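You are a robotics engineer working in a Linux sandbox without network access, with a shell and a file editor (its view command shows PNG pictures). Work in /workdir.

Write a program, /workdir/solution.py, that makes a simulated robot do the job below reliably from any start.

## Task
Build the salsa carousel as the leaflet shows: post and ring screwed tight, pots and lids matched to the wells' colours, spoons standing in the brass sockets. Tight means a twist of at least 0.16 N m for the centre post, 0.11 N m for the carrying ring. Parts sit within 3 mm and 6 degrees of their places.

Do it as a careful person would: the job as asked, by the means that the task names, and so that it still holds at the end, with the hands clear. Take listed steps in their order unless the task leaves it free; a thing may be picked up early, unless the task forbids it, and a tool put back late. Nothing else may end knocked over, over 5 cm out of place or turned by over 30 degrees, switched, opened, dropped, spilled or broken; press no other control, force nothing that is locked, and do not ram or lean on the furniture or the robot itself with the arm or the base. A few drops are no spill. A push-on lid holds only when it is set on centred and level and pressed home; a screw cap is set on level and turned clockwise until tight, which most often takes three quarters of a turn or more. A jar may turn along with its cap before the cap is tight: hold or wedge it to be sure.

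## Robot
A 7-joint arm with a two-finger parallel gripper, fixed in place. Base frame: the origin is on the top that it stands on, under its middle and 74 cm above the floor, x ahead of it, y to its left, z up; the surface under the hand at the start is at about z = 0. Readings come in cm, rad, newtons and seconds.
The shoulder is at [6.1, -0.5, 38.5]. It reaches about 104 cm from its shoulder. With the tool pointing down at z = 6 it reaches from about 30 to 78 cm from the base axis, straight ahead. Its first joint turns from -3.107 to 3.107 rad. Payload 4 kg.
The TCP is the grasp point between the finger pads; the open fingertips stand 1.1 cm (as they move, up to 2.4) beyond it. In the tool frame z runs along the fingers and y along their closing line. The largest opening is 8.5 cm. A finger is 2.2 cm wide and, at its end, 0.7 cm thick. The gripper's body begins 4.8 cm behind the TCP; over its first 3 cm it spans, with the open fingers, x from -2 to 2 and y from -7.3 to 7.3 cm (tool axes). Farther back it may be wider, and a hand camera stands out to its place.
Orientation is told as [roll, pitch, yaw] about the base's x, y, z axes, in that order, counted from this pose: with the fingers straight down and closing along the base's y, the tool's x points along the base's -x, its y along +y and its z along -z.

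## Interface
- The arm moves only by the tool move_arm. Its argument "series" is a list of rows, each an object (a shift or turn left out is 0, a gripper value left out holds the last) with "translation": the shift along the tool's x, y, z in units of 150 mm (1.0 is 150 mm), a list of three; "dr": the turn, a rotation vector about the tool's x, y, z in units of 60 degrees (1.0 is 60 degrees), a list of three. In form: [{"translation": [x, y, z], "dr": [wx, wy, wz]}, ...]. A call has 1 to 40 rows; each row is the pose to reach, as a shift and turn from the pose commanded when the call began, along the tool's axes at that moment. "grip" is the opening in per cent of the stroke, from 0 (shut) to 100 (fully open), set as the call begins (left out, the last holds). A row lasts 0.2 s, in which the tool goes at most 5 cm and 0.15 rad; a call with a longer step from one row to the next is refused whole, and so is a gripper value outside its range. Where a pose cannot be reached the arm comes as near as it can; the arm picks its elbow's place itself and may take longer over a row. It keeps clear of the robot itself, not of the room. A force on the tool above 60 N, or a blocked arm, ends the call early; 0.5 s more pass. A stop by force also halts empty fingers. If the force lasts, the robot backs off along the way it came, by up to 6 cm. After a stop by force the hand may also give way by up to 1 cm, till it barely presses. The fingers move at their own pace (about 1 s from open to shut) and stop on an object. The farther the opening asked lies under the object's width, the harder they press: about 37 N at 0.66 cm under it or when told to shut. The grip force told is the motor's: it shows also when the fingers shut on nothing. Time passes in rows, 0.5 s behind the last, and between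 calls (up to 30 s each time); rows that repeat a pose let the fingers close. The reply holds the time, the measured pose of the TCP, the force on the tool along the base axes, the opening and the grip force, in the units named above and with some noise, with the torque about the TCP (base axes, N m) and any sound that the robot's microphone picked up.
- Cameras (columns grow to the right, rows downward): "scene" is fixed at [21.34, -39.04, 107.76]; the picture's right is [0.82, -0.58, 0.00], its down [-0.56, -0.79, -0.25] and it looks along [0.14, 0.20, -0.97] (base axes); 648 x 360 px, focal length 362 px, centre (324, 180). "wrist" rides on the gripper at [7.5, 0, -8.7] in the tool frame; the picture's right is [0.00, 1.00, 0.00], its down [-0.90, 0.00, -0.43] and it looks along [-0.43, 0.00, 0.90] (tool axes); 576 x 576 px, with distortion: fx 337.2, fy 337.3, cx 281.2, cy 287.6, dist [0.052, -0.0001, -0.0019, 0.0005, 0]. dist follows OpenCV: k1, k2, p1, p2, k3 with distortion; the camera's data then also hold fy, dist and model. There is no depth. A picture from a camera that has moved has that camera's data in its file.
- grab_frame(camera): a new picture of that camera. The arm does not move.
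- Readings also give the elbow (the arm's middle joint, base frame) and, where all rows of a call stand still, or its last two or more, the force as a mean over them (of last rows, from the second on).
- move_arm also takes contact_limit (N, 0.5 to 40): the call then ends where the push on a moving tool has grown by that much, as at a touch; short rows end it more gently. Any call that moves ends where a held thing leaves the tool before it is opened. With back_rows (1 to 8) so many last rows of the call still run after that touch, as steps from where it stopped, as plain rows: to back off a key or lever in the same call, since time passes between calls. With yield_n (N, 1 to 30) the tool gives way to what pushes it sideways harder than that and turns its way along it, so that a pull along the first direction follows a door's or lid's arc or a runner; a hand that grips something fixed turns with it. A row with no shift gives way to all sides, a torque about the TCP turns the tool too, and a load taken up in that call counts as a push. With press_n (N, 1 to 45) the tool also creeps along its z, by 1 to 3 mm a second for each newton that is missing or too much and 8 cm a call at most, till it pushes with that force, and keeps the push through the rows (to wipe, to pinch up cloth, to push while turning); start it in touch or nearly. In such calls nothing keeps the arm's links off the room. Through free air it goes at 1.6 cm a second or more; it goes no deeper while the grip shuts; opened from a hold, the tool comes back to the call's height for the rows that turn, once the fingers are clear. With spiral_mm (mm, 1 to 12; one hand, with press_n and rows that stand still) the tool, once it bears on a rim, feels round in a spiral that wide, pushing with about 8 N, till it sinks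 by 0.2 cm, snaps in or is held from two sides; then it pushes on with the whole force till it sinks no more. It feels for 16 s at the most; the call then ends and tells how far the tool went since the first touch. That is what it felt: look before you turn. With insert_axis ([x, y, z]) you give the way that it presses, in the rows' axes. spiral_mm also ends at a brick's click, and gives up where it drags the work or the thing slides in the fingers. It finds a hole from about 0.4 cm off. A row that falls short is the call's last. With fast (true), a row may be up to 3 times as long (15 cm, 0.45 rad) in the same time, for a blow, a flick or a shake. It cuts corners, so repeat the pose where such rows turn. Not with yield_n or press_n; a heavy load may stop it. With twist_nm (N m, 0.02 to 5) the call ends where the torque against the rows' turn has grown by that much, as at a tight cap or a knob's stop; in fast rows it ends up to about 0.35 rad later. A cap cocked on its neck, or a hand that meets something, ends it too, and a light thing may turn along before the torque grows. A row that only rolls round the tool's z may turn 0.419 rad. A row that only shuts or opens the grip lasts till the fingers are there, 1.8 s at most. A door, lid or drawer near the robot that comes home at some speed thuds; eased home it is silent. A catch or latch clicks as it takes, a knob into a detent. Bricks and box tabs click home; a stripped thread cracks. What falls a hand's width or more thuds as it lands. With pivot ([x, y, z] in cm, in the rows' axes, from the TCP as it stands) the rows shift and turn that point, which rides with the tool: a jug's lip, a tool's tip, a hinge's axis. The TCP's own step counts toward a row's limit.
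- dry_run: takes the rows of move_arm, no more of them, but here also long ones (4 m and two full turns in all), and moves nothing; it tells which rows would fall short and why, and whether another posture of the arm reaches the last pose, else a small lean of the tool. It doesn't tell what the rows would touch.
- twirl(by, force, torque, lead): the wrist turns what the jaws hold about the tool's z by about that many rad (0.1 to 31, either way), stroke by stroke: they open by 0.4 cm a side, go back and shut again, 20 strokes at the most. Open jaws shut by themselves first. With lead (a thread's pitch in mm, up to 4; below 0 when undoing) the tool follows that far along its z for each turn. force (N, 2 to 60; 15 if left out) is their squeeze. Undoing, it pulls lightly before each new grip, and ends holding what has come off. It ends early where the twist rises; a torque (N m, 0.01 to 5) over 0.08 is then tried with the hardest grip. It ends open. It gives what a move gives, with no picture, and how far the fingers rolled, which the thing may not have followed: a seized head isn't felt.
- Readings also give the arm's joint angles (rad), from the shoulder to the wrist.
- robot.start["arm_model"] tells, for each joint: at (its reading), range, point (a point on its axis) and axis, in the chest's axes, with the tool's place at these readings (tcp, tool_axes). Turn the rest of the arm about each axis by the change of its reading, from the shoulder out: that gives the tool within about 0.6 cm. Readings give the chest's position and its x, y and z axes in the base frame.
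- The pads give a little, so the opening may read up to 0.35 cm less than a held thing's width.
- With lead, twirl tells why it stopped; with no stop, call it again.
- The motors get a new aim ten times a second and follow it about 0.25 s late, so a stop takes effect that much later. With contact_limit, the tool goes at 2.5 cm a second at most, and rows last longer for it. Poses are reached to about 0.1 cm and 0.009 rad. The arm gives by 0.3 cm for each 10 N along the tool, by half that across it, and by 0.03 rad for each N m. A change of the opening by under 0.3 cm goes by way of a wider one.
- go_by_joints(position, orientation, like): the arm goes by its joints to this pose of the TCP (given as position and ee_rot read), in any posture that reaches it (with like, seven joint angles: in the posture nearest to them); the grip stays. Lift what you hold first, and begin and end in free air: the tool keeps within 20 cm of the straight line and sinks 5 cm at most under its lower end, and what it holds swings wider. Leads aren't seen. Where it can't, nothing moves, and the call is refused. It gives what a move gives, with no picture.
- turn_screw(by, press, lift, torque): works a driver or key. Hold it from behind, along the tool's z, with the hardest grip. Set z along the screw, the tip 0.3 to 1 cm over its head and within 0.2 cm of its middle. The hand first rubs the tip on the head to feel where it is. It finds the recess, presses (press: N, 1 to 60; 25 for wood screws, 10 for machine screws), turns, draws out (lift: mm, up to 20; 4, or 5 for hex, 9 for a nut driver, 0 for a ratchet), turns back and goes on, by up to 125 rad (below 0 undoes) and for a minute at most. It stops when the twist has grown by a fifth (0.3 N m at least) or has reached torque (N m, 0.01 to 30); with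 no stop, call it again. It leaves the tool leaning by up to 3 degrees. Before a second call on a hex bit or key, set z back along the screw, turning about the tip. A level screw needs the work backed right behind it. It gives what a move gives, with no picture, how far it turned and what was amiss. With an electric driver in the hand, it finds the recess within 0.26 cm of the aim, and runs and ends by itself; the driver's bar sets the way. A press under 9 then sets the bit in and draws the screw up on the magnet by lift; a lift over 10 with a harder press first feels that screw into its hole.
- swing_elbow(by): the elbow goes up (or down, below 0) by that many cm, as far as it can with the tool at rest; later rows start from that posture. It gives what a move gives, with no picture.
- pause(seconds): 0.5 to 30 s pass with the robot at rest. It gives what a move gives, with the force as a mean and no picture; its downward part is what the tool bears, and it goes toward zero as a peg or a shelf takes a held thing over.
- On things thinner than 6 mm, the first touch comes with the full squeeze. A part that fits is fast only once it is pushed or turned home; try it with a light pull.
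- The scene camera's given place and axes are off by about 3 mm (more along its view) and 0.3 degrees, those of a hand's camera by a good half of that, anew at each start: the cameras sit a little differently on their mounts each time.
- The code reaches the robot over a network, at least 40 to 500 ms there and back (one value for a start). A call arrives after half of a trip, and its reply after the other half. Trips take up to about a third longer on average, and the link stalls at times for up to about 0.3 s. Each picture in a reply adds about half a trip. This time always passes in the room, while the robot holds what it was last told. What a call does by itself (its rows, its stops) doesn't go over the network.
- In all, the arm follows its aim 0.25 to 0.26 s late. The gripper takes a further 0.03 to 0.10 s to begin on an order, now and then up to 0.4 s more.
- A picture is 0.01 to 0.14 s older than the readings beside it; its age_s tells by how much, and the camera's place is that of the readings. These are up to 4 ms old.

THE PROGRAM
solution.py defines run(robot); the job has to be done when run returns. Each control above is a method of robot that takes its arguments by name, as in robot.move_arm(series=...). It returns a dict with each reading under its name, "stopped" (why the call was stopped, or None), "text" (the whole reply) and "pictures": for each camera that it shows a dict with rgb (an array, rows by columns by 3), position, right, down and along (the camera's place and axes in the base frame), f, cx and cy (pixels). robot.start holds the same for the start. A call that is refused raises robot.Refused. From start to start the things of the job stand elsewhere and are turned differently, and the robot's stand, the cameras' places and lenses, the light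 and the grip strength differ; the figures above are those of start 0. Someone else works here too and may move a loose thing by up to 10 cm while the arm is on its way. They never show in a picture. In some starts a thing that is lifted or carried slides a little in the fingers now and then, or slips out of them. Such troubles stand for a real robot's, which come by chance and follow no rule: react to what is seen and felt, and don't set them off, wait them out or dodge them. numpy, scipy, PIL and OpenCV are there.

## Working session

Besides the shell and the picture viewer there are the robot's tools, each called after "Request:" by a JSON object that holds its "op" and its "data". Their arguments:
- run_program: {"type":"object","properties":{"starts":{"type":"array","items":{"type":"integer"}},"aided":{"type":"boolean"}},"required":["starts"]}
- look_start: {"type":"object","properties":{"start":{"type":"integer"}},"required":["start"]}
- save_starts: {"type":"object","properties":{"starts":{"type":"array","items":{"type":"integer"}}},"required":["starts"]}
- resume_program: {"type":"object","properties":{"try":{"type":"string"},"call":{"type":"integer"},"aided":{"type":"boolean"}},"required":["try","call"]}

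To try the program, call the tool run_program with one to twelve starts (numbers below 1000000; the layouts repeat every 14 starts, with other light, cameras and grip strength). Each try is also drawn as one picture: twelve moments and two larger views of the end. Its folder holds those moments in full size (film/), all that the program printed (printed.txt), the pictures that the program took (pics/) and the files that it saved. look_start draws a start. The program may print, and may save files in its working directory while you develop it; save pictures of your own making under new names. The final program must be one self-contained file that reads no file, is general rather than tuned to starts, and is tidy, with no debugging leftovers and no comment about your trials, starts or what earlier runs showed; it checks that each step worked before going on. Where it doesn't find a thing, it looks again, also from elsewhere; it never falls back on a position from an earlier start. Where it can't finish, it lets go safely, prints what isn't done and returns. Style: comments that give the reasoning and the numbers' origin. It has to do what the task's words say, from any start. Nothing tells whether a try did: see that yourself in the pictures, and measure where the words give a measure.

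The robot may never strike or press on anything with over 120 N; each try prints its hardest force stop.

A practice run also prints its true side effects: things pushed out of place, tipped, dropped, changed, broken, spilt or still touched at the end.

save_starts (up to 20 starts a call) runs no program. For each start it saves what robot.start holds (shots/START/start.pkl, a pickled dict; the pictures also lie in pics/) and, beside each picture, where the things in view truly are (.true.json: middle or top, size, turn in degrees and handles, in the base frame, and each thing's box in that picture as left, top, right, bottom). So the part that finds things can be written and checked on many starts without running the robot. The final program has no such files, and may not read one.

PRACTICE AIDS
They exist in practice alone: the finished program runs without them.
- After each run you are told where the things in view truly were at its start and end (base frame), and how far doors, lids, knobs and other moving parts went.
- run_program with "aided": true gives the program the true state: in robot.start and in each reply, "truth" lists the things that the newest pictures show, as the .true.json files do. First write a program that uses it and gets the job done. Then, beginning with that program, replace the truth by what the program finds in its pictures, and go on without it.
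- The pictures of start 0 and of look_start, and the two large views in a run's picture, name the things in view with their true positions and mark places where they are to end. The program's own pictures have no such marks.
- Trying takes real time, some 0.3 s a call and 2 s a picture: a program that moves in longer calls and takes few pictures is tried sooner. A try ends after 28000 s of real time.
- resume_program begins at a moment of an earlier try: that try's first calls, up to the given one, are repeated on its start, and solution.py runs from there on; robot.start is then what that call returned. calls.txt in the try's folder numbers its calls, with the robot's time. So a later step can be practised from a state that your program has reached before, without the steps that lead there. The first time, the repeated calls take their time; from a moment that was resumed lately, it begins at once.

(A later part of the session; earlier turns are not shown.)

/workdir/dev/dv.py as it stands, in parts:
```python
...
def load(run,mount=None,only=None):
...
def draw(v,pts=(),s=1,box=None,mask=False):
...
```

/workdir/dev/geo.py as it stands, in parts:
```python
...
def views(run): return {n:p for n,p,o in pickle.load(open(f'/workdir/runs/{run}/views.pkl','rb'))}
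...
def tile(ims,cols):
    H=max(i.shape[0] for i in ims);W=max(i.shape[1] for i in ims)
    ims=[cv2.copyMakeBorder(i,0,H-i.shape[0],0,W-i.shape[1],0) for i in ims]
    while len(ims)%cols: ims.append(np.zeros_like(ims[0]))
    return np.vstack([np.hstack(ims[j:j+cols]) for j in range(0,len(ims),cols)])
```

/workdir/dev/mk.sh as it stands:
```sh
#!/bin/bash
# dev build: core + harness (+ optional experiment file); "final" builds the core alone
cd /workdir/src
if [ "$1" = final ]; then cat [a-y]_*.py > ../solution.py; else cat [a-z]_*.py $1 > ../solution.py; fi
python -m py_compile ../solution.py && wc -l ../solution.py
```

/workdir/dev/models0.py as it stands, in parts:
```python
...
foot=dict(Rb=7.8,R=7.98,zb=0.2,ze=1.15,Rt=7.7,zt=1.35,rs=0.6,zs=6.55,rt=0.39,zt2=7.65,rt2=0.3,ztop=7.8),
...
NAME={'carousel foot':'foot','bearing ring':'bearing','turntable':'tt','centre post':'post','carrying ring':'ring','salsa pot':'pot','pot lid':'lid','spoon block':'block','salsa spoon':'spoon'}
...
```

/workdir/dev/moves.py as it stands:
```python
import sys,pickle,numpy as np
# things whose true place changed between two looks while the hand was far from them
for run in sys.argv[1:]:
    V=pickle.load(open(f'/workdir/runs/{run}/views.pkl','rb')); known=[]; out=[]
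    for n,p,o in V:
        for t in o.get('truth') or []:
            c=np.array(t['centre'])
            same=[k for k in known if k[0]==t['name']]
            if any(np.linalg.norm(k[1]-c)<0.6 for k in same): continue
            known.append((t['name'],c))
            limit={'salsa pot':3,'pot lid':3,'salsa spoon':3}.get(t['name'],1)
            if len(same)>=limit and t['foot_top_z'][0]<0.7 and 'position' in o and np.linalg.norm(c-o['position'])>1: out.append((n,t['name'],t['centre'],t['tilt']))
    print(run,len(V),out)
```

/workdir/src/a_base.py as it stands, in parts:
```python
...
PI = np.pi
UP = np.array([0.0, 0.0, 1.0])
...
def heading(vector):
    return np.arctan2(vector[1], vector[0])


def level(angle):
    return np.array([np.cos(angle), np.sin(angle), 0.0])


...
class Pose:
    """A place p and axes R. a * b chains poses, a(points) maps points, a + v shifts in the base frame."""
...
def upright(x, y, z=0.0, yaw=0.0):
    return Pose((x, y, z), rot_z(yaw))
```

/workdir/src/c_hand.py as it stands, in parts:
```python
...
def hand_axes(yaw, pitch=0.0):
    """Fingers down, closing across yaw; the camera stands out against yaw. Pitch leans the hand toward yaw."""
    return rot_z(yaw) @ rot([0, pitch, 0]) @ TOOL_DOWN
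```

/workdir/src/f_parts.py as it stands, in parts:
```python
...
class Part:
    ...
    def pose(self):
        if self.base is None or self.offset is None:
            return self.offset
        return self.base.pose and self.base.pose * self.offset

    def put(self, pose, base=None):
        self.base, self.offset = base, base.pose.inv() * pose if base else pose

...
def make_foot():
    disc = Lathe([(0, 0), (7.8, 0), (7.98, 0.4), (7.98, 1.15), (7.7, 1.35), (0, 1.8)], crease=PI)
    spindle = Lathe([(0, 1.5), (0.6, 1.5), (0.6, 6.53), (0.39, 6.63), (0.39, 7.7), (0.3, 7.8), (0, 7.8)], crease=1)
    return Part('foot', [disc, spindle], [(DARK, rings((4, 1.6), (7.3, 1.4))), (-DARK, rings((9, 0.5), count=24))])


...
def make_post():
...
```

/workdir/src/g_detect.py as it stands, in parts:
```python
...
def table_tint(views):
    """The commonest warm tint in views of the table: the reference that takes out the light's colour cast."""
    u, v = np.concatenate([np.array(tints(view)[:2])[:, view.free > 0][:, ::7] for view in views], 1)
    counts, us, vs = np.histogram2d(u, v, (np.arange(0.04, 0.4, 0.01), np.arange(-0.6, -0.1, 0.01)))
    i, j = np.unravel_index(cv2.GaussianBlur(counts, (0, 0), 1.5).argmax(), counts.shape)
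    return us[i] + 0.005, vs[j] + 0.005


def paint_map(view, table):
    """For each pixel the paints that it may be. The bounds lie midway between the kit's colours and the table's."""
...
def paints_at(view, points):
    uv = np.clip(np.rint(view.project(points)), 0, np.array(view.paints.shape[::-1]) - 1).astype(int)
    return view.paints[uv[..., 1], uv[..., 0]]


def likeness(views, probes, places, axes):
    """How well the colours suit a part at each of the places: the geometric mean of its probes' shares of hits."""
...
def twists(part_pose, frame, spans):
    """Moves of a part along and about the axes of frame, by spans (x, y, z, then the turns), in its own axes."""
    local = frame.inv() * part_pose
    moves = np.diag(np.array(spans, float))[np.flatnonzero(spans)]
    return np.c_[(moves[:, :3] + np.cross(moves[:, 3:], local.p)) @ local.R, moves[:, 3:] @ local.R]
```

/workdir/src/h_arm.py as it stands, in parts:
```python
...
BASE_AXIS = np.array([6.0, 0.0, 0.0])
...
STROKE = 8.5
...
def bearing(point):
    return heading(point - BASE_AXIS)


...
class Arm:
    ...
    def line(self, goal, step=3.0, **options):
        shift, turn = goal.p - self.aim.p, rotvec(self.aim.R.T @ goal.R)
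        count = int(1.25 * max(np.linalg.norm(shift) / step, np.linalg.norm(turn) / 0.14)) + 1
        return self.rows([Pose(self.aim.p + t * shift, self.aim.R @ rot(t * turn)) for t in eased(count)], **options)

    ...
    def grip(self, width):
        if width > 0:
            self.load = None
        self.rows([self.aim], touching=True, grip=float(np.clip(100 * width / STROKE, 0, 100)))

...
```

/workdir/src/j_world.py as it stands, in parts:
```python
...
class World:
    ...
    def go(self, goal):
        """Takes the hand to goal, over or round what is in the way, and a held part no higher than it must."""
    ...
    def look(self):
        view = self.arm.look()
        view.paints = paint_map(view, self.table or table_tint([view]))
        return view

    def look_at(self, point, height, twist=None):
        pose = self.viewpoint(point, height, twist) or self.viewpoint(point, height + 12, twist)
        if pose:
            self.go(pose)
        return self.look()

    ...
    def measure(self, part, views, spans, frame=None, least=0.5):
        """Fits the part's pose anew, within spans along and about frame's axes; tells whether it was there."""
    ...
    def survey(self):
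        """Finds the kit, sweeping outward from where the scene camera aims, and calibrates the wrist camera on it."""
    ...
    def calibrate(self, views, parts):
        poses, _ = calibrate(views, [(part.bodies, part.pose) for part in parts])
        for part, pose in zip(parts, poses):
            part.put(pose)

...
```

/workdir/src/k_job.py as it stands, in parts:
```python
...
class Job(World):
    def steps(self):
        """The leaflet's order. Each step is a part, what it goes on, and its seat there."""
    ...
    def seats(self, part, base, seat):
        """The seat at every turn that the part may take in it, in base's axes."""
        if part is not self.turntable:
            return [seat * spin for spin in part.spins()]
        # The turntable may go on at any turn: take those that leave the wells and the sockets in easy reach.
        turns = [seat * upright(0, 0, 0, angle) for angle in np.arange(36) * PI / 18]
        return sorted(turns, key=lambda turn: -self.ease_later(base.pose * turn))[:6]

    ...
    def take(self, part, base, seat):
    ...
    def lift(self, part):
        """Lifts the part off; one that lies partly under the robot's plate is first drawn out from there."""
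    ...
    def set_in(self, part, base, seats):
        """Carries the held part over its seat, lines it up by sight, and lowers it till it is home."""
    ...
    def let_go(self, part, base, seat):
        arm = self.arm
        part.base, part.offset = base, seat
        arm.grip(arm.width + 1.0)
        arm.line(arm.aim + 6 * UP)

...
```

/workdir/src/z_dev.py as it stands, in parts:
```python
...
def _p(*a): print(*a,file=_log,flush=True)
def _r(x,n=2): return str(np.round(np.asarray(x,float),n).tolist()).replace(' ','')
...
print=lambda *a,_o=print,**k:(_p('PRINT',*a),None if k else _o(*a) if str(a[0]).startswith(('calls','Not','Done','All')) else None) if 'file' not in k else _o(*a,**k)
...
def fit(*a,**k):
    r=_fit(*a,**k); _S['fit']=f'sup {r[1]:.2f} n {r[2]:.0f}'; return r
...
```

```bash
cd /workdir; cat > dev/exp3.py <<'E'

def _experiment(robot):
    job=Job(robot); job.survey(); arm=job.arm
    S=job.steps(); rs=np.random.RandomState(int(robot.start['position'][0]*100)%10000)
    for st in S[:2]:
        job.take(*st); job.lift(st[0]); seat=job.set_in(st[0],st[1],job.seats(*st)); job.let_go(st[0],st[1],seat)
    v=job.look(); job.measure(job.turntable,[v],(0.3,0.3,0,0,0,0.3))
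    order=[S[k] for k in (2,3,10,7,4,11,8,5)]
    onto=set(rs.choice(8,3,replace=False)); spots=[(42,-0.15),(55,0.0),(42,-0.55),(56,-0.35),(44,0.18),(56,-0.7)]; rs.shuffle(spots); spots=list(spots)
    for k,st in enumerate(order):
        part=st[0]
        try:
            job.take(*st); job.lift(part)
            if k in onto: p=job.foot.pose.p+6.5*level(rs.uniform(0,7))+rs.uniform(8.5,10)*UP
            else: r,a=spots.pop(); p=BASE_AXIS+r*level(a)+rs.uniform(4,8)*UP
            pitch=(rs.uniform(0.9,1.1) if k in(4,3) else rs.uniform(0,0.5)) if k not in onto else rs.uniform(0,0.15)
            R=hand_axes(bearing(p)+PI+rs.uniform(-0.8,0.8),-pitch*-1)
            goal=Pose(p+part.offset.p[2]*UP,R); job.go(goal); arm.grip(STROKE); arm.line(arm.aim+6*UP); part.put(None)
            _S['tag']='drop_'+part.name.replace(' ','')
            c=p*(1,1,0)+np.r_[rs.uniform(-3,3,2),0]; _p('DROP',part.name,_r(p),_r(c))
            arm.line(arm.aim+max(24-arm.aim.p[2],0)*UP)
            for h,tw in ((24,1.0),(24,2.4),(24,3.9),(24,5.3)): job.look_at(c,h,tw)
        except Trouble as e: _p('TROUBLE',e)
    pickle.dump({p.name:(p.pose.p,p.pose.R) for p in job.parts if p.pose},open('poses.pkl','wb'))
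E
dev/mk.sh /workdir/dev/exp3.py
```

```text
1347 ../solution.py
```

Request:
{"op": "run_program", "data": {"starts": [5,6,7,8,9], "aided": true}}

```text
start 5: the program ran to its end; ended at 505 s after 279 calls; force stops 0; side effects: salsa ring on the floor; salsa lid yellow on the floor; picture: runs/016_start5/film.png
truly, at the start (base frame, cm): carousel foot middle [29.0, 24.6, 3.9], turned 3.0 degrees; bearing ring middle [19.5, 41.3, 0.5], turned 85.0 degrees; turntable middle [4.2, 29.6, 1.9], turned 7.0 degrees; salsa pot middle [50.8, 6.9, 2.6], turned 99.0 degrees; pot lid middle [69.0, 29.4, 1.7], turned 79.0 degrees; salsa spoon middle [52.2, 37.9, 6.0], turned 17.0 degrees; salsa pot middle [54.4, 20.5, 2.6], turned 104.0 degrees; pot lid middle [42.6, 23.1, 1.7], turned 88.0 degrees; salsa spoon middle [58.0, 39.7, 6.0], turned 17.0 degrees; salsa pot middle [36.7, 10.0, 2.6], turned 80.0 degrees; pot lid middle [52.1, 29.6, 1.7], turned 109.0 degrees; salsa spoon middle [63.7, 41.4, 6.0], turned 17.0 degrees; centre post middle [26.2, 38.2, 4.8], turned 59.0 degrees; carrying ring middle [45.8, 37.8, 2.7], turned -21.0 degrees; spoon block middle [58.0, 39.7, 1.5], turned 17.0 degrees
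truly, at the end (base frame, cm): turntable middle [29.0, 24.6, 4.7], turned -38.0 degrees; salsa pot middle [50.4, 13.2, 3.0], turned 147.0 degrees; pot lid middle [61.5, 0.1, 1.7], turned 42.0 degrees; salsa spoon middle [26.7, 23.3, 4.7], turned 14.0 degrees; salsa pot middle [54.4, 20.5, 2.6], turned 104.0 degrees; pot lid middle [42.6, 23.1, 1.7], turned 88.0 degrees; salsa pot middle [22.9, 25.6, 6.2], turned 80.0 degrees; salsa spoon middle [63.7, 41.4, 6.0], turned 17.0 degrees; centre post middle [44.6, -5.0, 1.5], turned -123.0 degrees; spoon block middle [57.9, 39.7, 1.5], turned 17.0 degrees
calls 279 pics 64 real 778 cpu 101

start 6: the program ran to its end; ended at 177 s after 40 calls; force stops 0; side effects: none; picture: runs/016_start6/film.png
truly, at the start (base frame, cm): carousel foot middle [30.5, 23.5, 3.9], turned 3.0 degrees; bearing ring middle [19.6, 37.5, 0.5], turned 112.0 degrees; turntable middle [3.0, 28.2, 1.9], turned 0.0 degrees; salsa pot middle [55.2, 14.0, 2.6], turned 65.0 degrees; pot lid middle [68.4, 31.5, 1.7], turned 88.0 degrees; salsa spoon middle [48.3, 38.0, 6.0], turned 10.0 degrees; salsa pot middle [65.5, 20.5, 2.6], turned 74.0 degrees; pot lid middle [45.8, 22.1, 1.7], turned 93.0 degrees; salsa spoon middle [54.2, 39.0, 6.0], turned 10.0 degrees; salsa pot middle [33.5, 9.4, 2.6], turned 105.0 degrees; pot lid middle [55.4, 27.5, 1.7], turned 90.0 degrees; salsa spoon middle [60.2, 40.1, 6.0], turned 10.0 degrees; centre post middle [18.2, 26.9, 4.8], turned 85.0 degrees; carrying ring middle [39.3, 36.2, 2.7], turned -27.0 degrees
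truly, at the end (base frame, cm): carousel foot middle [30.5, 23.5, 3.9], turned 3.0 degrees; bearing ring middle [19.6, 37.5, 0.5], turned 112.0 degrees; turntable middle [3.0, 28.2, 1.9], turned 0.0 degrees; salsa pot middle [55.2, 14.0, 2.6], turned 65.0 degrees; pot lid middle [68.4, 31.5, 1.7], turned 88.0 degrees; salsa spoon middle [48.3, 38.0, 6.0], turned 10.0 degrees; salsa pot middle [65.5, 20.5, 2.6], turned 74.0 degrees; pot lid middle [45.8, 22.1, 1.7], turned 93.0 degrees; salsa spoon middle [54.2, 39.0, 6.0], turned 10.0 degrees; salsa pot middle [33.5, 9.4, 2.6], turned 105.0 degrees; pot lid middle [55.4, 27.5, 1.7], turned 90.0 degrees; salsa spoon middle [60.2, 40.1, 6.0], turned 10.0 degrees; centre post middle [18.2, 26.9, 4.8], turned 85.0 degrees; carrying ring middle [39.3, 36.2, 2.7], turned -27.0 degrees; taco shell middle [-17.0, 39.5, 3.1], turned 0.0 degrees; taco shell middle [-17.0, 22.5, 3.1], turned 0.0 degrees
Traceback (most recent call last):
  File "solution.py", line 1320, in run
    try: globals().get('_experiment',_run)(_Robot(robot))
         ~~~~~~~~~~~~~~~~~~~~~~~~~~~~~~~~~^^^^^^^^^^^^^^^
  File "solution.py", line 1326, in _experiment
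    job=Job(robot); job.survey(); arm=job.arm
                    ~~~~~~~~~~^^
  File "solution.py", line 1306, in g
    try: r=f(self,*a,**k)
           ~^^^^^^^^^^^^^
  File "solution.py", line 992, in survey
    raise Trouble('not found: ' + ', '.join(part.name for part in self.on_table if not part.pose))
<run_path>.Trouble: not found: centre post
calls 40 pics 15 real 413 cpu 137

start 7: the program ran to its end; ended at 477 s after 227 calls; force stops 0; side effects: none; picture: runs/016_start7/film.png
truly, at the start (base frame, cm): carousel foot middle [28.5, 25.0, 3.9], turned -5.0 degrees; bearing ring middle [21.6, 39.8, 0.5], turned 94.0 degrees; turntable middle [2.9, 31.4, 1.9], turned 20.0 degrees; salsa pot middle [52.6, 13.3, 2.6], turned 86.0 degrees; pot lid middle [67.1, 34.4, 1.7], turned 100.0 degrees; salsa spoon middle [45.7, 40.4, 6.0], turned 2.0 degrees; salsa pot middle [63.3, 17.9, 2.6], turned 121.0 degrees; pot lid middle [45.4, 29.6, 1.7], turned 85.0 degrees; salsa spoon middle [51.7, 40.6, 6.0], turned 2.0 degrees; salsa pot middle [44.4, 14.7, 2.6], turned 105.0 degrees; pot lid middle [57.8, 32.3, 1.7], turned 89.0 degrees; salsa spoon middle [57.7, 40.9, 6.0], turned 2.0 degrees; centre post middle [29.3, 41.4, 4.8], turned 98.0 degrees; carrying ring middle [38.9, 39.7, 2.7], turned -2.0 degrees; salsa carousel leaflet middle [37.2, 55.3, 13.3], turned 0.0 degrees; taco shell middle [-17.0, 39.5, 3.1], turned 0.0 degrees
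truly, at the end (base frame, cm): carousel foot middle [28.5, 25.0, 3.9], turned -5.0 degrees; turntable middle [28.6, 25.0, 4.7], turned -20.0 degrees; salsa pot middle [22.8, 22.2, 6.8], turned 141.0 degrees; pot lid middle [67.1, 34.3, 1.7], turned 101.0 degrees; salsa spoon middle [42.6, -8.9, 0.5], turned -82.0 degrees; salsa pot middle [63.3, 17.9, 2.6], turned 121.0 degrees; pot lid middle [45.4, 29.6, 1.7], turned 85.0 degrees; salsa spoon middle [51.7, 40.6, 6.0], turned 2.0 degrees; salsa pot middle [67.2, 34.5, 6.0], turned 126.0 degrees; pot lid middle [50.7, 7.2, 1.7], turned 33.0 degrees; salsa spoon middle [57.7, 40.9, 6.0], turned 2.0 degrees; centre post middle [57.1, 1.7, 1.5], turned 71.0 degrees; carrying ring middle [24.9, 26.2, 4.9], turned 178.0 degrees; salsa carousel leaflet middle [37.2, 55.3, 13.3], turned 0.0 degrees; spoon block middle [51.7, 40.6, 1.5], turned 2.0 degrees
calls 227 pics 48 real 684 cpu 98

start 8: the program ran to its end; ended at 506 s after 274 calls; force stops 0; side effects: salsa lid red on the floor; salsa pot red broken; picture: runs/016_start8/film.png
truly, at the start (base frame, cm): carousel foot middle [29.4, 23.8, 3.9], turned 3.0 degrees; bearing ring middle [19.0, 38.6, 0.5], turned 103.0 degrees; turntable middle [2.3, 32.0, 1.9], turned 5.0 degrees; salsa pot middle [54.2, 14.5, 2.6], turned 107.0 degrees; pot lid middle [64.0, 37.9, 1.7], turned 103.0 degrees; salsa spoon middle [40.9, 36.9, 6.0], turned 6.0 degrees; salsa pot middle [64.0, 17.9, 2.6], turned 103.0 degrees; pot lid middle [45.9, 27.0, 1.7], turned 99.0 degrees; salsa spoon middle [46.9, 37.6, 6.0], turned 6.0 degrees; salsa pot middle [41.9, 8.8, 2.6], turned 110.0 degrees; pot lid middle [58.9, 27.8, 1.7], turned 104.0 degrees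; salsa spoon middle [52.8, 38.3, 6.0], turned 6.0 degrees; centre post middle [27.8, 41.8, 4.8], turned 92.0 degrees; carrying ring middle [33.2, 37.6, 2.7], turned -2.0 degrees
truly, at the end (base frame, cm): turntable middle [29.3, 23.8, 4.7], turned -40.0 degrees; salsa pot middle [-1103.9, 326.1, -6072.3], turned 88.0 degrees; pot lid middle [60.0, -19.2, -72.3], turned 60.0 degrees; salsa spoon middle [46.4, 20.7, 0.5], turned -118.0 degrees; salsa pot middle [64.0, 17.9, 2.6], turned 103.0 degrees; pot lid middle [45.9, 27.0, 1.7], turned 99.0 degrees; salsa spoon middle [42.0, -5.1, 0.5], turned 79.0 degrees; salsa pot middle [38.8, 33.9, 3.9], turned 110.0 degrees; pot lid middle [62.8, 0.6, 1.7], turned 89.0 degrees; salsa spoon middle [53.0, 38.4, 6.0], turned 6.0 degrees; centre post middle [35.1, 26.3, 5.5], turned 55.0 degrees; carrying ring middle [51.3, 7.3, 2.7], turned 162.0 degrees
calls 274 pics 64 real 779 cpu 96

start 9: the program ran to its end; ended at 490 s after 276 calls; force stops 0; side effects: salsa lid red on the floor; salsa pot yellow on the floor; picture: runs/016_start9/film.png
truly, at the start (base frame, cm): carousel foot middle [29.5, 24.7, 3.9], turned -6.0 degrees; bearing ring middle [21.5, 38.8, 0.5], turned 99.0 degrees; turntable middle [4.9, 33.0, 1.9], turned 5.0 degrees; salsa pot middle [53.1, 21.4, 2.6], turned 82.0 degrees; pot lid middle [66.9, 27.9, 1.7], turned 62.0 degrees; salsa spoon middle [50.8, 39.0, 6.0], turned 6.0 degrees; salsa pot middle [62.8, 11.6, 2.6], turned 123.0 degrees; pot lid middle [44.8, 22.3, 1.7], turned 99.0 degrees; salsa spoon middle [56.8, 39.6, 6.0], turned 6.0 degrees; salsa pot middle [34.2, 8.5, 2.6], turned 79.0 degrees; pot lid middle [49.1, 31.0, 1.7], turned 84.0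 degrees; salsa spoon middle [62.7, 40.3, 6.0], turned 6.0 degrees; centre post middle [33.5, 42.9, 4.8], turned 99.0 degrees; carrying ring middle [42.1, 39.1, 2.7], turned -35.0 degrees
truly, at the end (base frame, cm): turntable middle [29.5, 24.8, 4.7], turned -30.0 degrees; salsa pot middle [66.6, -1.2, 3.0], turned 63.0 degrees; salsa spoon middle [33.9, 23.4, 4.7], turned -33.0 degrees; salsa pot middle [62.8, 11.6, 2.6], turned 123.0 degrees; pot lid middle [44.8, 22.3, 1.7], turned 99.0 degrees; salsa spoon middle [46.4, 8.5, 0.5], turned 88.0 degrees; pot lid middle [35.3, 27.6, 7.0], turned 140.0 degrees; salsa spoon middle [62.8, 40.3, 6.0], turned 6.0 degrees; centre post middle [46.2, -7.3, 1.5], turned 62.0 degrees; carrying ring middle [35.6, 23.1, 6.9], turned -174.0 degrees; spoon block middle [56.8, 39.7, 1.5], turned 6.0 degrees
calls 276 pics 64 real 766 cpu 95
```

```bash
cd /workdir; for s in 5 7 8 9; do echo == $s; grep -E 'TROUBLE|!!|FIND_AG|BIG|False' runs/016_start$s/log.txt | grep -v 'find ' | cut -c1-200; done; grep -E 'find|calib' runs/016_start6/log.txt | cut -c1-150 | head -24;  python dev/moves.py 016_start{5,7,8,9} | cut -c1-900
```

```text
== 5
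== 7
TROUBLE the arm was stopped on its way
!! take Trouble('there is no room for the hand')
TROUBLE there is no room for the hand
!! take Trouble('there is no room for the hand')
TROUBLE there is no room for the hand
TROUBLE the arm was stopped on its way
== 8
  measure spoon block True sup 0.74 n 135 [47.34,37.78,0.0] err [0.34,-0.02,0.0] yaw -0.6 tilt 0.0/0 BIG  
  measure spoon block True sup 0.76 n 136 [47.37,37.82,0.0] err [0.37,0.02,0.0] yaw -0.5 tilt 0.0/0 BIG  
== 9
  find leaflet True  [38.6,46.6,0.0] unseen  
  find foot True sup 0.83 n 306 [30.31,23.95,0.0] err [-0.19,0.45,0.0] tilt 0.0/0 BIG  
  calibrate   sup 0.83 n 306    [0.0229,0.0614,0.2043,-0.0016,0.0039,-0.0003]
  find turntable True sup 0.77 n 1309 [2.76,28.23,0.0] err [-0.24,0.03,0.03] yaw 0.3 tilt 0.0/0  
  find spoon block True sup 0.23 n 193 [54.04,39.38,0.0] err [-0.16,0.38,0.0] yaw -0.1 tilt 0.0/0 BIG  
  find yellow pot True sup 0.70 n 648 [33.44,9.59,0.0] err [-0.06,0.19,0.03] tilt 0.0/0  
  find red pot True sup 0.65 n 421 [55.03,14.36,0.0] err [-0.17,0.36,0.03] tilt 0.0/0 BIG  
  find green pot True sup 0.78 n 385 [65.35,20.85,0.0] err [-0.15,0.35,0.03] tilt 0.0/0 BIG  
  find yellow lid True sup 0.39 n 142 [55.29,27.84,0.0] err [-0.11,0.34,0.01] tilt 0.0/0 BIG  
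  find red lid True sup 0.30 n 67 [68.21,31.94,0.0] err [-0.19,0.44,0.01] tilt 0.0/0 BIG  
  find green lid True sup 0.68 n 303 [45.66,22.39,0.0] err [-0.14,0.29,0.01] tilt 0.0/0 BIG  
  find bearing ring True sup 0.39 n 125 [19.36,37.64,0.0] err [-0.24,0.14,0.0] tilt 0.0/0  
  find carrying ring True sup 0.37 n 118 [39.03,36.48,0.0] err [-0.27,0.28,-0.04] yaw 1.4 tilt 0.0/0 BIG  
  find centre post False sup 0.13 n 24    
  find centre post False sup 0.13 n 24    
  find centre post False sup 0.13 n 24    
  find centre post False sup 0.13 n 24    
  find centre post False sup 0.13 n 24    
  find centre post False sup 0.13 n 24    
  find centre post False sup 0.13 n 24    
  find centre post False sup 0.09 n 24    
  find centre post False sup 0.18 n 38    
016_start5 64 [('49_take_turntable', 'taco shell', [-17.0, 22.5, 3.1], 0), ('87_drop_centrepost', 'centre post', [44.6, -5.0, 1.5], 91), ('113_drop_carryingring', 'carrying ring', [50.2, -19.1, -73.2], 102), ('169_drop_yellowlid', 'pot lid', [81.6, -68.2, -72.3], 0), ('249_drop_redlid', 'pot lid', [61.5, 0.1, 1.7], 0), ('273_drop_redpot', 'salsa pot', [50.4, 13.2, 3.0], 70)]
016_start7 48 [('49_take_turntable', 'taco shell', [-17.0, 22.5, 3.1], 0), ('86_drop_centrepost', 'centre post', [57.1, 1.7, 1.5], 91), ('141_drop_spoon1', 'salsa spoon', [42.6, -8.9, 0.5], 90), ('165_drop_yellowlid', 'pot lid', [50.7, 7.2, 1.7], 0)]
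016_start8 64 [('49_take_turntable', 'taco shell', [-17.0, 22.5, 3.1], 0), ('52_take_turntable', 'taco shell', [-25.0, 39.5, 3.1], 0), ('111_drop_carryingring', 'carrying ring', [51.3, 7.3, 2.7], 0), ('140_drop_spoon1', 'salsa spoon', [46.4, 20.7, 0.5], 90), ('164_drop_yellowlid', 'pot lid', [62.8, 0.6, 1.7], 0), ('189_drop_yellowpot', 'salsa pot', [38.8, 33.9, 3.9], 142), ('217_drop_spoon2', 'salsa spoon', [42.0, -5.1, 0.5], 90), ('243_drop_redlid', 'pot lid', [60.0, -19.2, -72.3], 0), ('268_drop_redpot', 'salsa pot', [-1103.9, 326.1, -6072.3], 49)]
016_start9 64 [('47_take_turntable', 'taco shell', [-17.0, 22.5, 3.1], 0), ('85_drop_centrepost', 'centre post', [43.7, -4.8, 1.5], 91), ('191_drop_yellowpot', 'salsa pot', [76.6, -55.4, -71.4], 180), ('191_drop_yellowpot', 'centre post', [46.2, -7.3, 1.5], 91), ('221_drop_spoon2', 'salsa spoon', [46.4, 8.5, 0.5], 90), ('246_drop_redlid', 'pot lid', [13.2, -24.8, -72.3], 0), ('270_drop_redpot', 'salsa pot', [66.6, -1.2, 3.0], 70)]
```

```bash
cd /workdir/dev; cat > q.py <<'E'
from dv import *
V=load('016_start6')
ims=[draw(v) for v in list(V.values())[:8]]
cv2.imwrite('z.png',cv2.resize(tile(ims,4),None,fx=0.8,fy=0.8,interpolation=cv2.INTER_AREA))
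E
python q.py
```

```text
(no output)
```

View /workdir/dev/z.png

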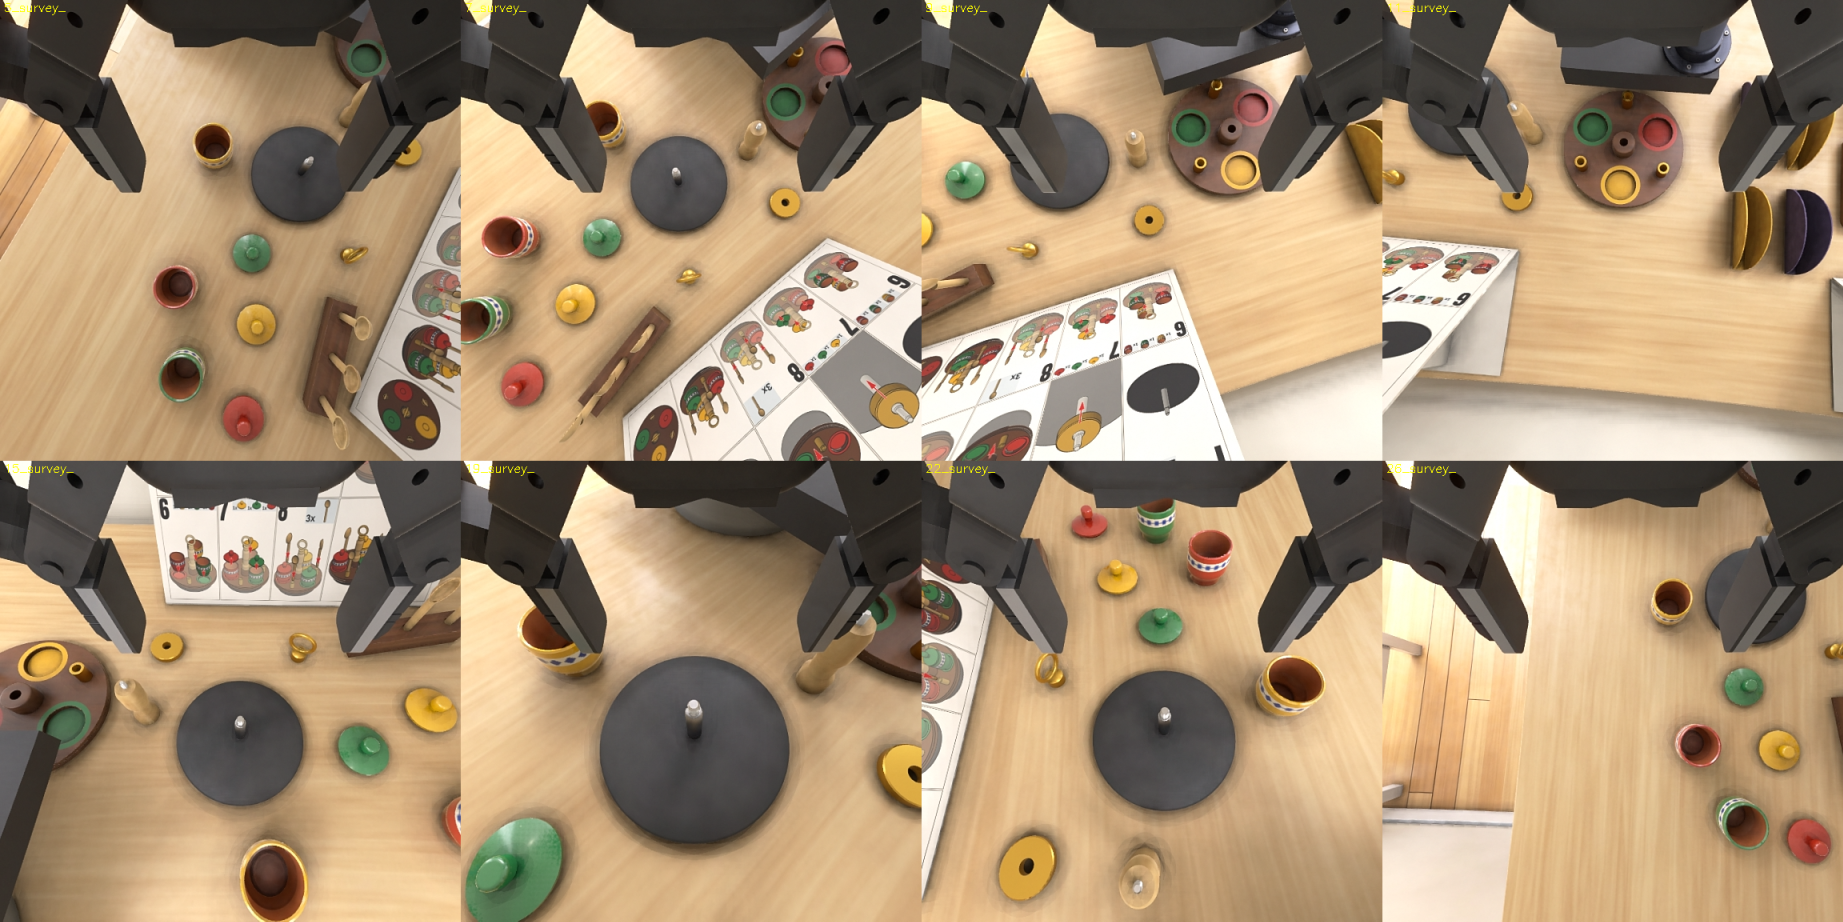

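```bash
cd /workdir/dev; cat > q.py <<'E'
from dv import *
from models0 import NAME,truepose
mount=np.zeros(6)
V=load('016_start6'); views=list(V.values())[:7]
for v in views: v.mount=mount
T=table_tint(views[:4])
for v in views: v.paints=paint_map(v,T)
post=make_post(); foot=make_foot()
P=np.array([[18.2,26.9,0]])
for pr in post.probes:
    print([ (int(((paints_at(v,P+pr[1])&abs(pr[0]))>0).sum()),int((paints_at(v,P+pr[1])>0).sum())) for v in views])
print(likeness(views,post.probes,P,np.eye(3)))
for v in views:
    p,s,n=fit([v],foot.bodies,upright(30.5,23.5),twists(upright(30.5,23.5),upright(30.5,23.5),(0.6,0.6,0,0,0,0)))
    print(v.name,(p.p-[30.5,23.5,0]).round(2),round(s,2),int(n),v.tool.p.round(1),round(heading(v.tool.R[:,0]),2))
poses,res=calibrate(views,[(foot.bodies,upright(30.31,23.95))]); print(poses[0].p,res,mount)
for v in views:
    p,s,n=fit([v],foot.bodies,upright(30.5,23.5),twists(upright(30.5,23.5),upright(30.5,23.5),(0.6,0.6,0,0,0,0)))
    print(v.name,(p.p-[30.5,23.5,0]).round(2),round(s,2),int(n))
print([t for t in views[5].truth if 'foot' in t['name']])
print(fit(views,post.bodies,upright(18.2,26.9),twists(upright(18.2,26.9),upright(18.2,26.9),(0.6,0.6,0,0,0,0)))[1:])
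E
python q.py; head -30 ../runs/016_start6/log.txt | cut -c1-150
```

```text
[(0, 0), (1, 3), (1, 3), (0, 3), (1, 3), (0, 0), (0, 3)]
[(0, 0), (15, 18), (16, 18), (14, 14), (18, 18), (8, 12), (18, 18)]
[(4, 4), (12, 12), (12, 12), (8, 8), (12, 12), (10, 11), (12, 12)]
[0.5636522]
5_survey_ [-0.1   0.47  0.  ] 0.86 104 [43.8 18.5 34. ] 0.46
7_survey_ [-0.18  0.45  0.  ] 0.91 133 [33.3 32.  34. ] 0.86
9_survey_ [-0.27  0.41  0.  ] 0.93 84 [18.7 39.9 33.8] 1.26
11_survey_ [-0.28  0.22  0.  ] 0.94 10 [ 2.3 42.  33.8] 1.66
15_survey_ [ 0.41 -0.14  0.  ] 0.99 189 [30.4 21.3 25.9] -1.56
19_survey_ [-0.07  0.46  0.  ] 0.67 163 [29.8 23.3 15. ] 0.84
22_survey_ [-0.27 -0.27  0.  ] 0.97 212 [28.9 24.1 22. ] 3.03
[30.38923705 23.75104383  0.        ] 0.20759777063911533 [ 2.58640526e-02  6.49954424e-02  2.05208121e-01 -1.56737212e-03
  3.96413896e-03 -1.13812086e-04]
5_survey_ [-0.08  0.23  0.  ] 0.91 110
7_survey_ [-0.09  0.26  0.  ] 0.92 136
9_survey_ [-0.13  0.26  0.  ] 0.93 84
11_survey_ [-0.1   0.16  0.  ] 0.95 10
15_survey_ [0.25 0.04 0.  ] 0.98 191
19_survey_ [-0.11  0.25  0.  ] 0.94 226
22_survey_ [-0.08 -0.14  0.  ] 1.0 218
[{'name': 'carousel foot', 'centre': [30.5, 23.5, 3.9], 'size': [16.0, 16.0, 7.8], 'yaw': 3.0, 'tilt': 0, 'foot_top_z': [0.0, 7.8]}]
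(np.float64(0.6711212612018804), np.float64(311.8513096401361))
SURVEY 
  c 1 move_ 1  [54.31,4.33,36.0] [0.0,-0.0,0.0] F [1.0,-0.1,0.2] T 0.01 w 8.52 j7 2.539 t 1.0  
  c 2 move_ 1 {'grip': 100.0} [54.32,4.33,35.96] [0.0,0.0,0.0] F [-0.1,0.2,-0.0] T -0.01 w 8.52 j7 2.539 t 1.9  
  c 3 move_ 14  [49.6,12.23,34.97] [0.18,0.01,-1.35] F [0.1,0.1,-0.7] T 0.02 w 8.52 j7 1.183 t 5.5  
  c 4 move_ 14  [43.78,18.53,33.96] [-0.0,0.35,-2.69] F [0.6,-0.2,0.4] T 0.0 w 8.52 j7 -0.152 t 9.0  
  c 5 look
  c 6 move_ 6  [33.32,31.96,34.01] [0.0,0.35,-2.28] F [-0.7,0.9,-1.1] T 0.01 w 8.52 j7 -0.239 t 11.7  
  c 7 look
  c 8 move_ 5  [18.72,39.89,33.85] [-0.0,0.35,-1.88] F [0.0,-0.5,0.5] T 0.02 w 8.52 j7 -0.302 t 13.8  
  c 9 look
  c 10 move_ 5  [2.32,42.02,33.81] [0.0,0.35,-1.48] F [-0.6,-0.3,0.5] T 0.03 w 8.52 j7 -0.375 t 16.4  
  c 11 look
  find leaflet True  [38.6,46.6,0.0] unseen  
  find foot True sup 0.83 n 306 [30.31,23.95,0.0] err [-0.19,0.45,0.0] tilt 0.0/0 BIG  
  c 12 move_ 18  [20.52,34.05,30.23] [-0.16,0.06,3.13] F [-0.7,0.1,1.3] T -0.03 w 8.52 j7 -1.339 t 40.4  
  c 13 move_ 17  [30.33,21.25,26.09] [0.0,0.0,1.58] F [0.5,0.0,0.0] T 0.02 w 8.52 j7 -2.34 t 44.6  
  c 14 move_ 1  [30.38,21.32,25.94] [0.0,0.0,1.58] F [-0.2,0.5,0.4] T 0.01 w 8.52 j7 -2.342 t 45.5  
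  c 15 look
  c 16 move_ 11  [30.11,22.33,21.03] [-0.0,-0.0,2.78] F [-0.3,-0.6,0.4] T 0.01 w 8.52 j7 -1.361 t 49.3  
  c 17 move_ 11  [29.81,23.36,15.18] [-0.0,-0.0,-2.3] F [-1.3,0.8,-1.0] T 0.0 w 8.52 j7 -0.611 t 52.3  
  c 18 move_ 1  [29.79,23.34,14.97] [-0.0,-0.0,-2.3] F [-0.5,0.8,-0.1] T -0.01 w 8.52 j7 -0.616 t 53.2  
  c 19 look
  c 20 move_ 1  [29.8,23.35,15.1] [-0.0,-0.0,-2.31] F [0.3,0.4,0.9] T 0.0 w 8.52 j7 -0.614 t 55.0  
  c 21 move_ 20  [28.92,24.07,22.0] [0.0,0.0,-0.11] F [-0.4,0.3,-0.7] T 0.02 w 8.52 j7 1.237 t 59.7  
  c 22 look
  calibrate   sup 0.83 n 306    [0.0229,0.0614,0.2043,-0.0016,0.0039,-0.0003]
  c 23 move_ 6  [28.85,24.24,34.03] [0.0,0.0,-0.1] F [0.1,0.0,0.7] T -0.04 w 8.52 j7 1.435 t 62.6  
  find turntable True sup 0.77 n 1309 [2.76,28.23,0.0] err [-0.24,0.03,0.03] yaw 0.3 tilt 0.0/0  
  find spoon block True sup 0.23 n 193 [54.04,39.38,0.0] err [-0.16,0.38,0.0] yaw -0.1 tilt 0.0/0 BIG  
  find yellow pot True sup 0.70 n 648 [33.44,9.59,0.0] err [-0.06,0.19,0.03] tilt 0.0/0  
```

```bash
cd /workdir/dev; cat > q.py <<'E'
from dv import *
ims=[]
for r in (5,7,8,9):
    V=load(f'016_start{r}',only=lambda n:'drop' in n); names=list(V)
    for k in range(0,len(names),4):
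        v=V[names[k+1]]; key={'c':'centre post' if 'post' in v.name else 'carrying ring','s':'salsa spoon'}.get(v.name.split('_')[2][0])
        if key and not (r==5 and 'ring' in v.name): ims.append(draw(v))
print(len(ims))
cv2.imwrite('z.png',cv2.resize(tile(ims[:12],4),None,fx=0.8,fy=0.8,interpolation=cv2.INTER_AREA))
E
python q.py
```

```text
14
```

View /workdir/dev/z.png

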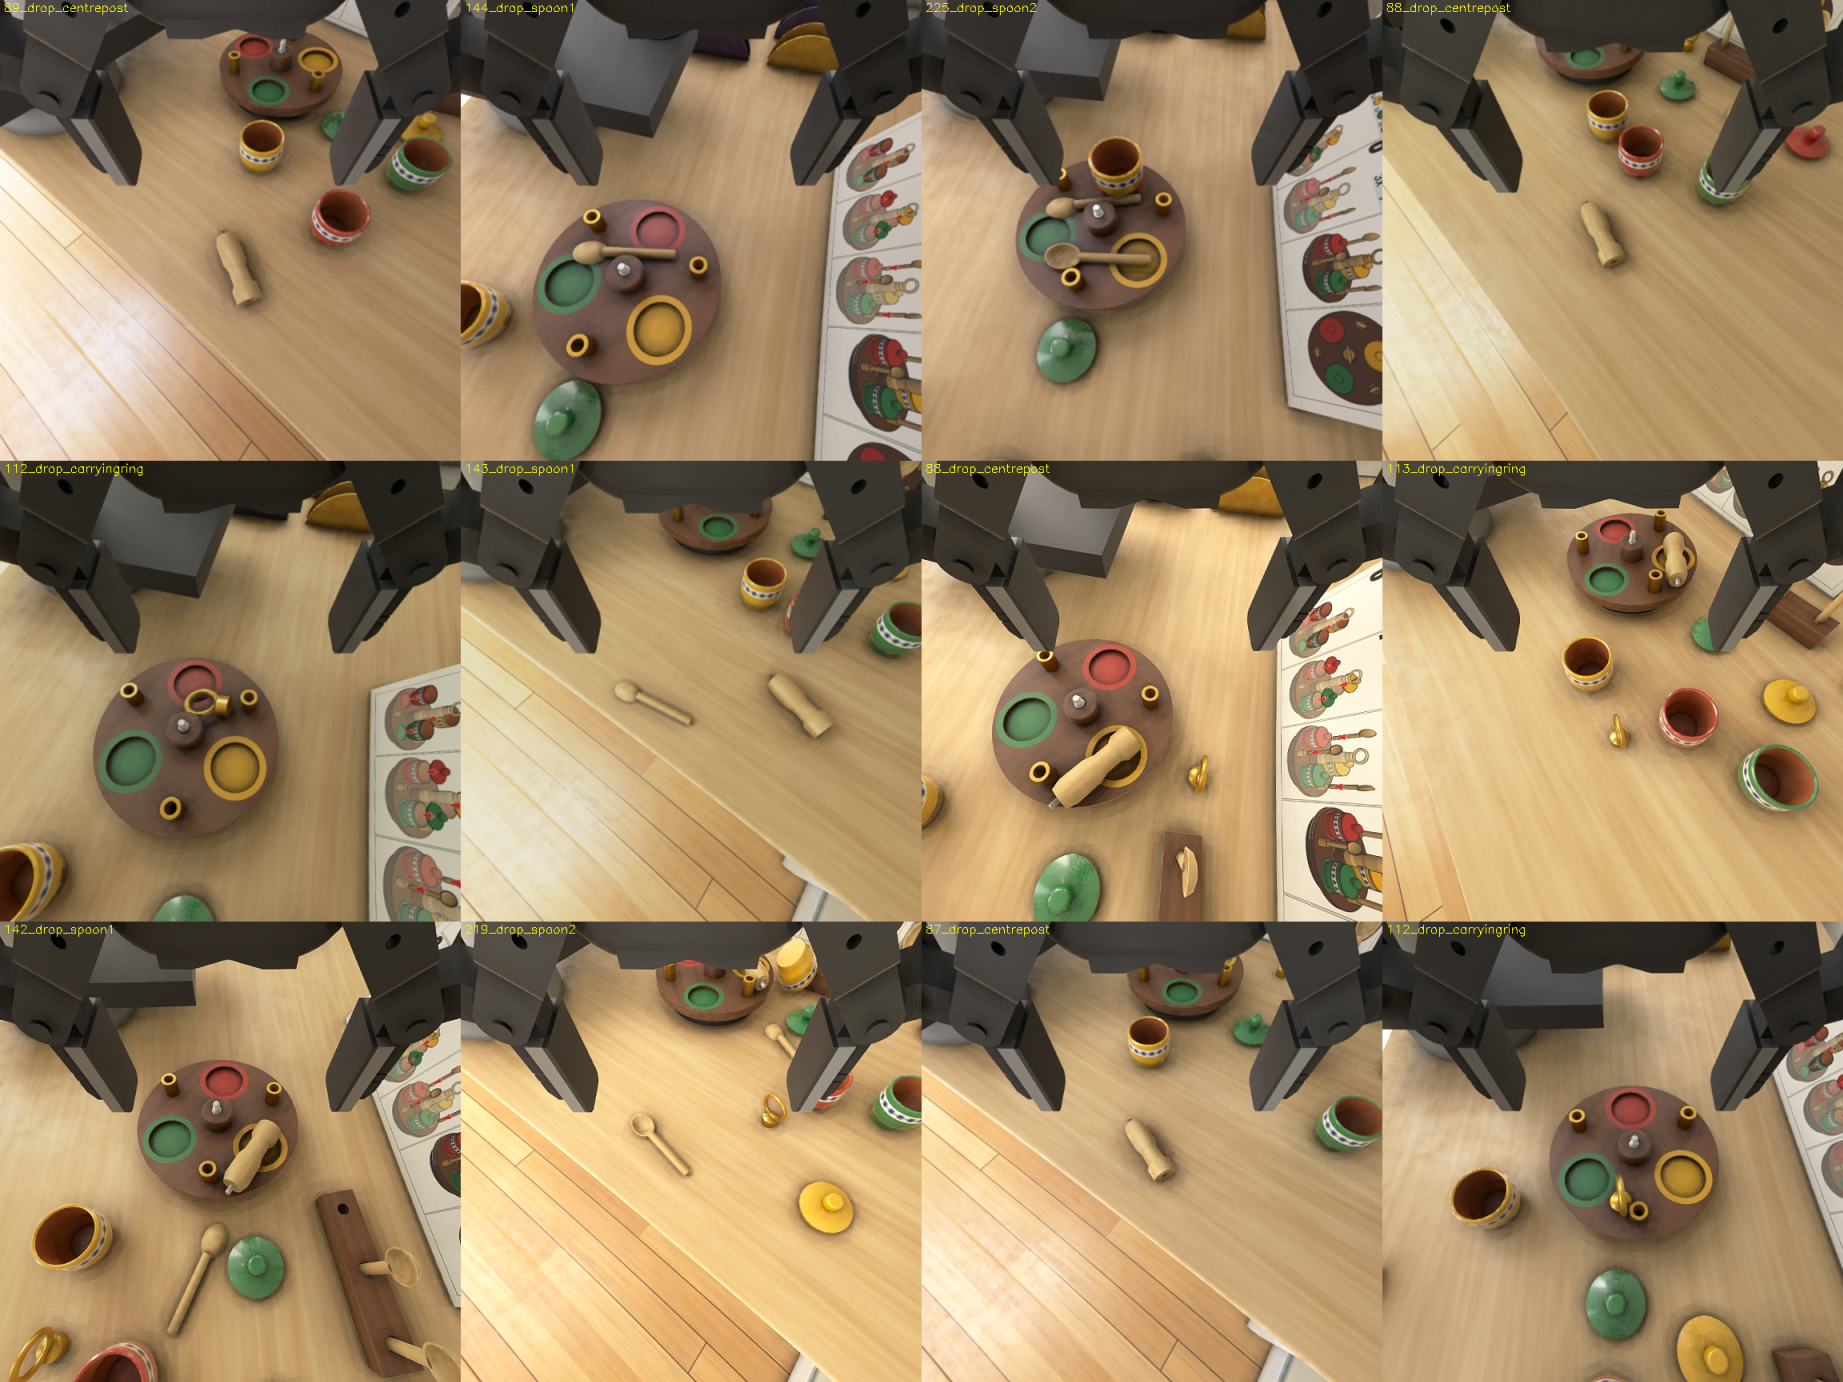

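```bash
cd /workdir; grep -B3 'TROUBLE the arm' runs/016_start7/log.txt | cut -c1-330; python - <<'E'
import pickle,numpy as np
s=pickle.load(open('/workdir/shots/0/start.pkl','rb'))
print(s.keys()); m=s['arm_model']
print(m if len(str(m))<2500 else str(m)[:2500])
E
```

```text
  c 182 move_ 1  [44.34,14.74,5.4] [-0.0,0.0,-2.88] F [0.0,-0.1,-0.5] T 0.01 w 5.99 j7 0.777 t 398.8  
  c 183 move_ 2  [44.31,14.73,9.79] [-0.0,0.0,-2.88] F [-0.9,0.0,-0.6] T 0.01 w 5.99 j7 0.707 t 400.3  
  c 184 move_ 15  [46.07,-11.85,9.7] [-0.04,0.64,2.88] F [-0.4,0.7,-0.8] T -0.04 w 5.99 j7 0.956 t 404.8  out of reach, approached as far as the arm can: row 11 (row 11: joint 4 at its end (1 is at the shoulder); short by 2.5 cm and 0.087 rad)
TROUBLE the arm was stopped on its way
--
  c 225 look
  c 226 move_ 2  [22.47,26.34,27.36] [-0.0,0.0,-0.76] F [-0.6,-0.3,-0.8] T -0.01 w 8.53 j7 3.067 t 475.4  
  c 227 move_ 11  [23.18,26.33,27.48] [-0.02,0.02,-0.69] F [-1.0,-0.1,-0.8] T -0.02 w 8.53 j7 3.061 t 476.6  out of reach, approached as far as the arm can: row 2 (row 2: joint 6, 7 at its end (1 is at the shoulder); short by 0.4 cm and 0.052 rad)
TROUBLE the arm was stopped on its way
dict_keys(['stopped', 'text', 'clock', 'position', 'ee_rot', 'ft_force', 'wrist_torque', 'gripper_width', 'grasp_force', 'joint angles', 'elbow', 'chest position', 'chest axes', 'pictures', 'arm_model'])
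{'at': [0.16668, 0.60842, 0.74473, 1.58319, -0.44384, 1.12469, -2.45865], 'range': [[-3.05433, 3.05433], [-2.19911, 2.19911], [-3.05433, 3.05433], [0.03491, 2.53073], [-3.05433, 3.05433], [-2.04204, 2.04204], [-3.05433, 3.05433]], 'point': [[6.0, 0.0, -12.83], [6.09, -0.53, 0.0], [18.05, 0.84, 17.27], [30.18, 3.35, 34.28], [45.05, -7.99, 25.07], [52.48, -14.01, 20.51], [52.51, -14.01, 3.76]], 'axis': [[0.0, 0.0, 1.0], [-0.166, 0.9861, 0.0], [-0.5636, -0.0949, -0.8206], [0.4265, 0.8173, -0.3874], [-0.7004, 0.5694, 0.4303], [0.6309, 0.7758, 0.0003], [-0.0012, 0.0006, 1.0]], 'slides': [False, False, False, False, False, False, False], 'tcp': [52.53, -14.02, -10.44], 'tool_axes': [[-1.0, -0.0001, -0.0012], [-0.0001, 1.0, -0.0006], [0.0012, -0.0006, -1.0]]}
```

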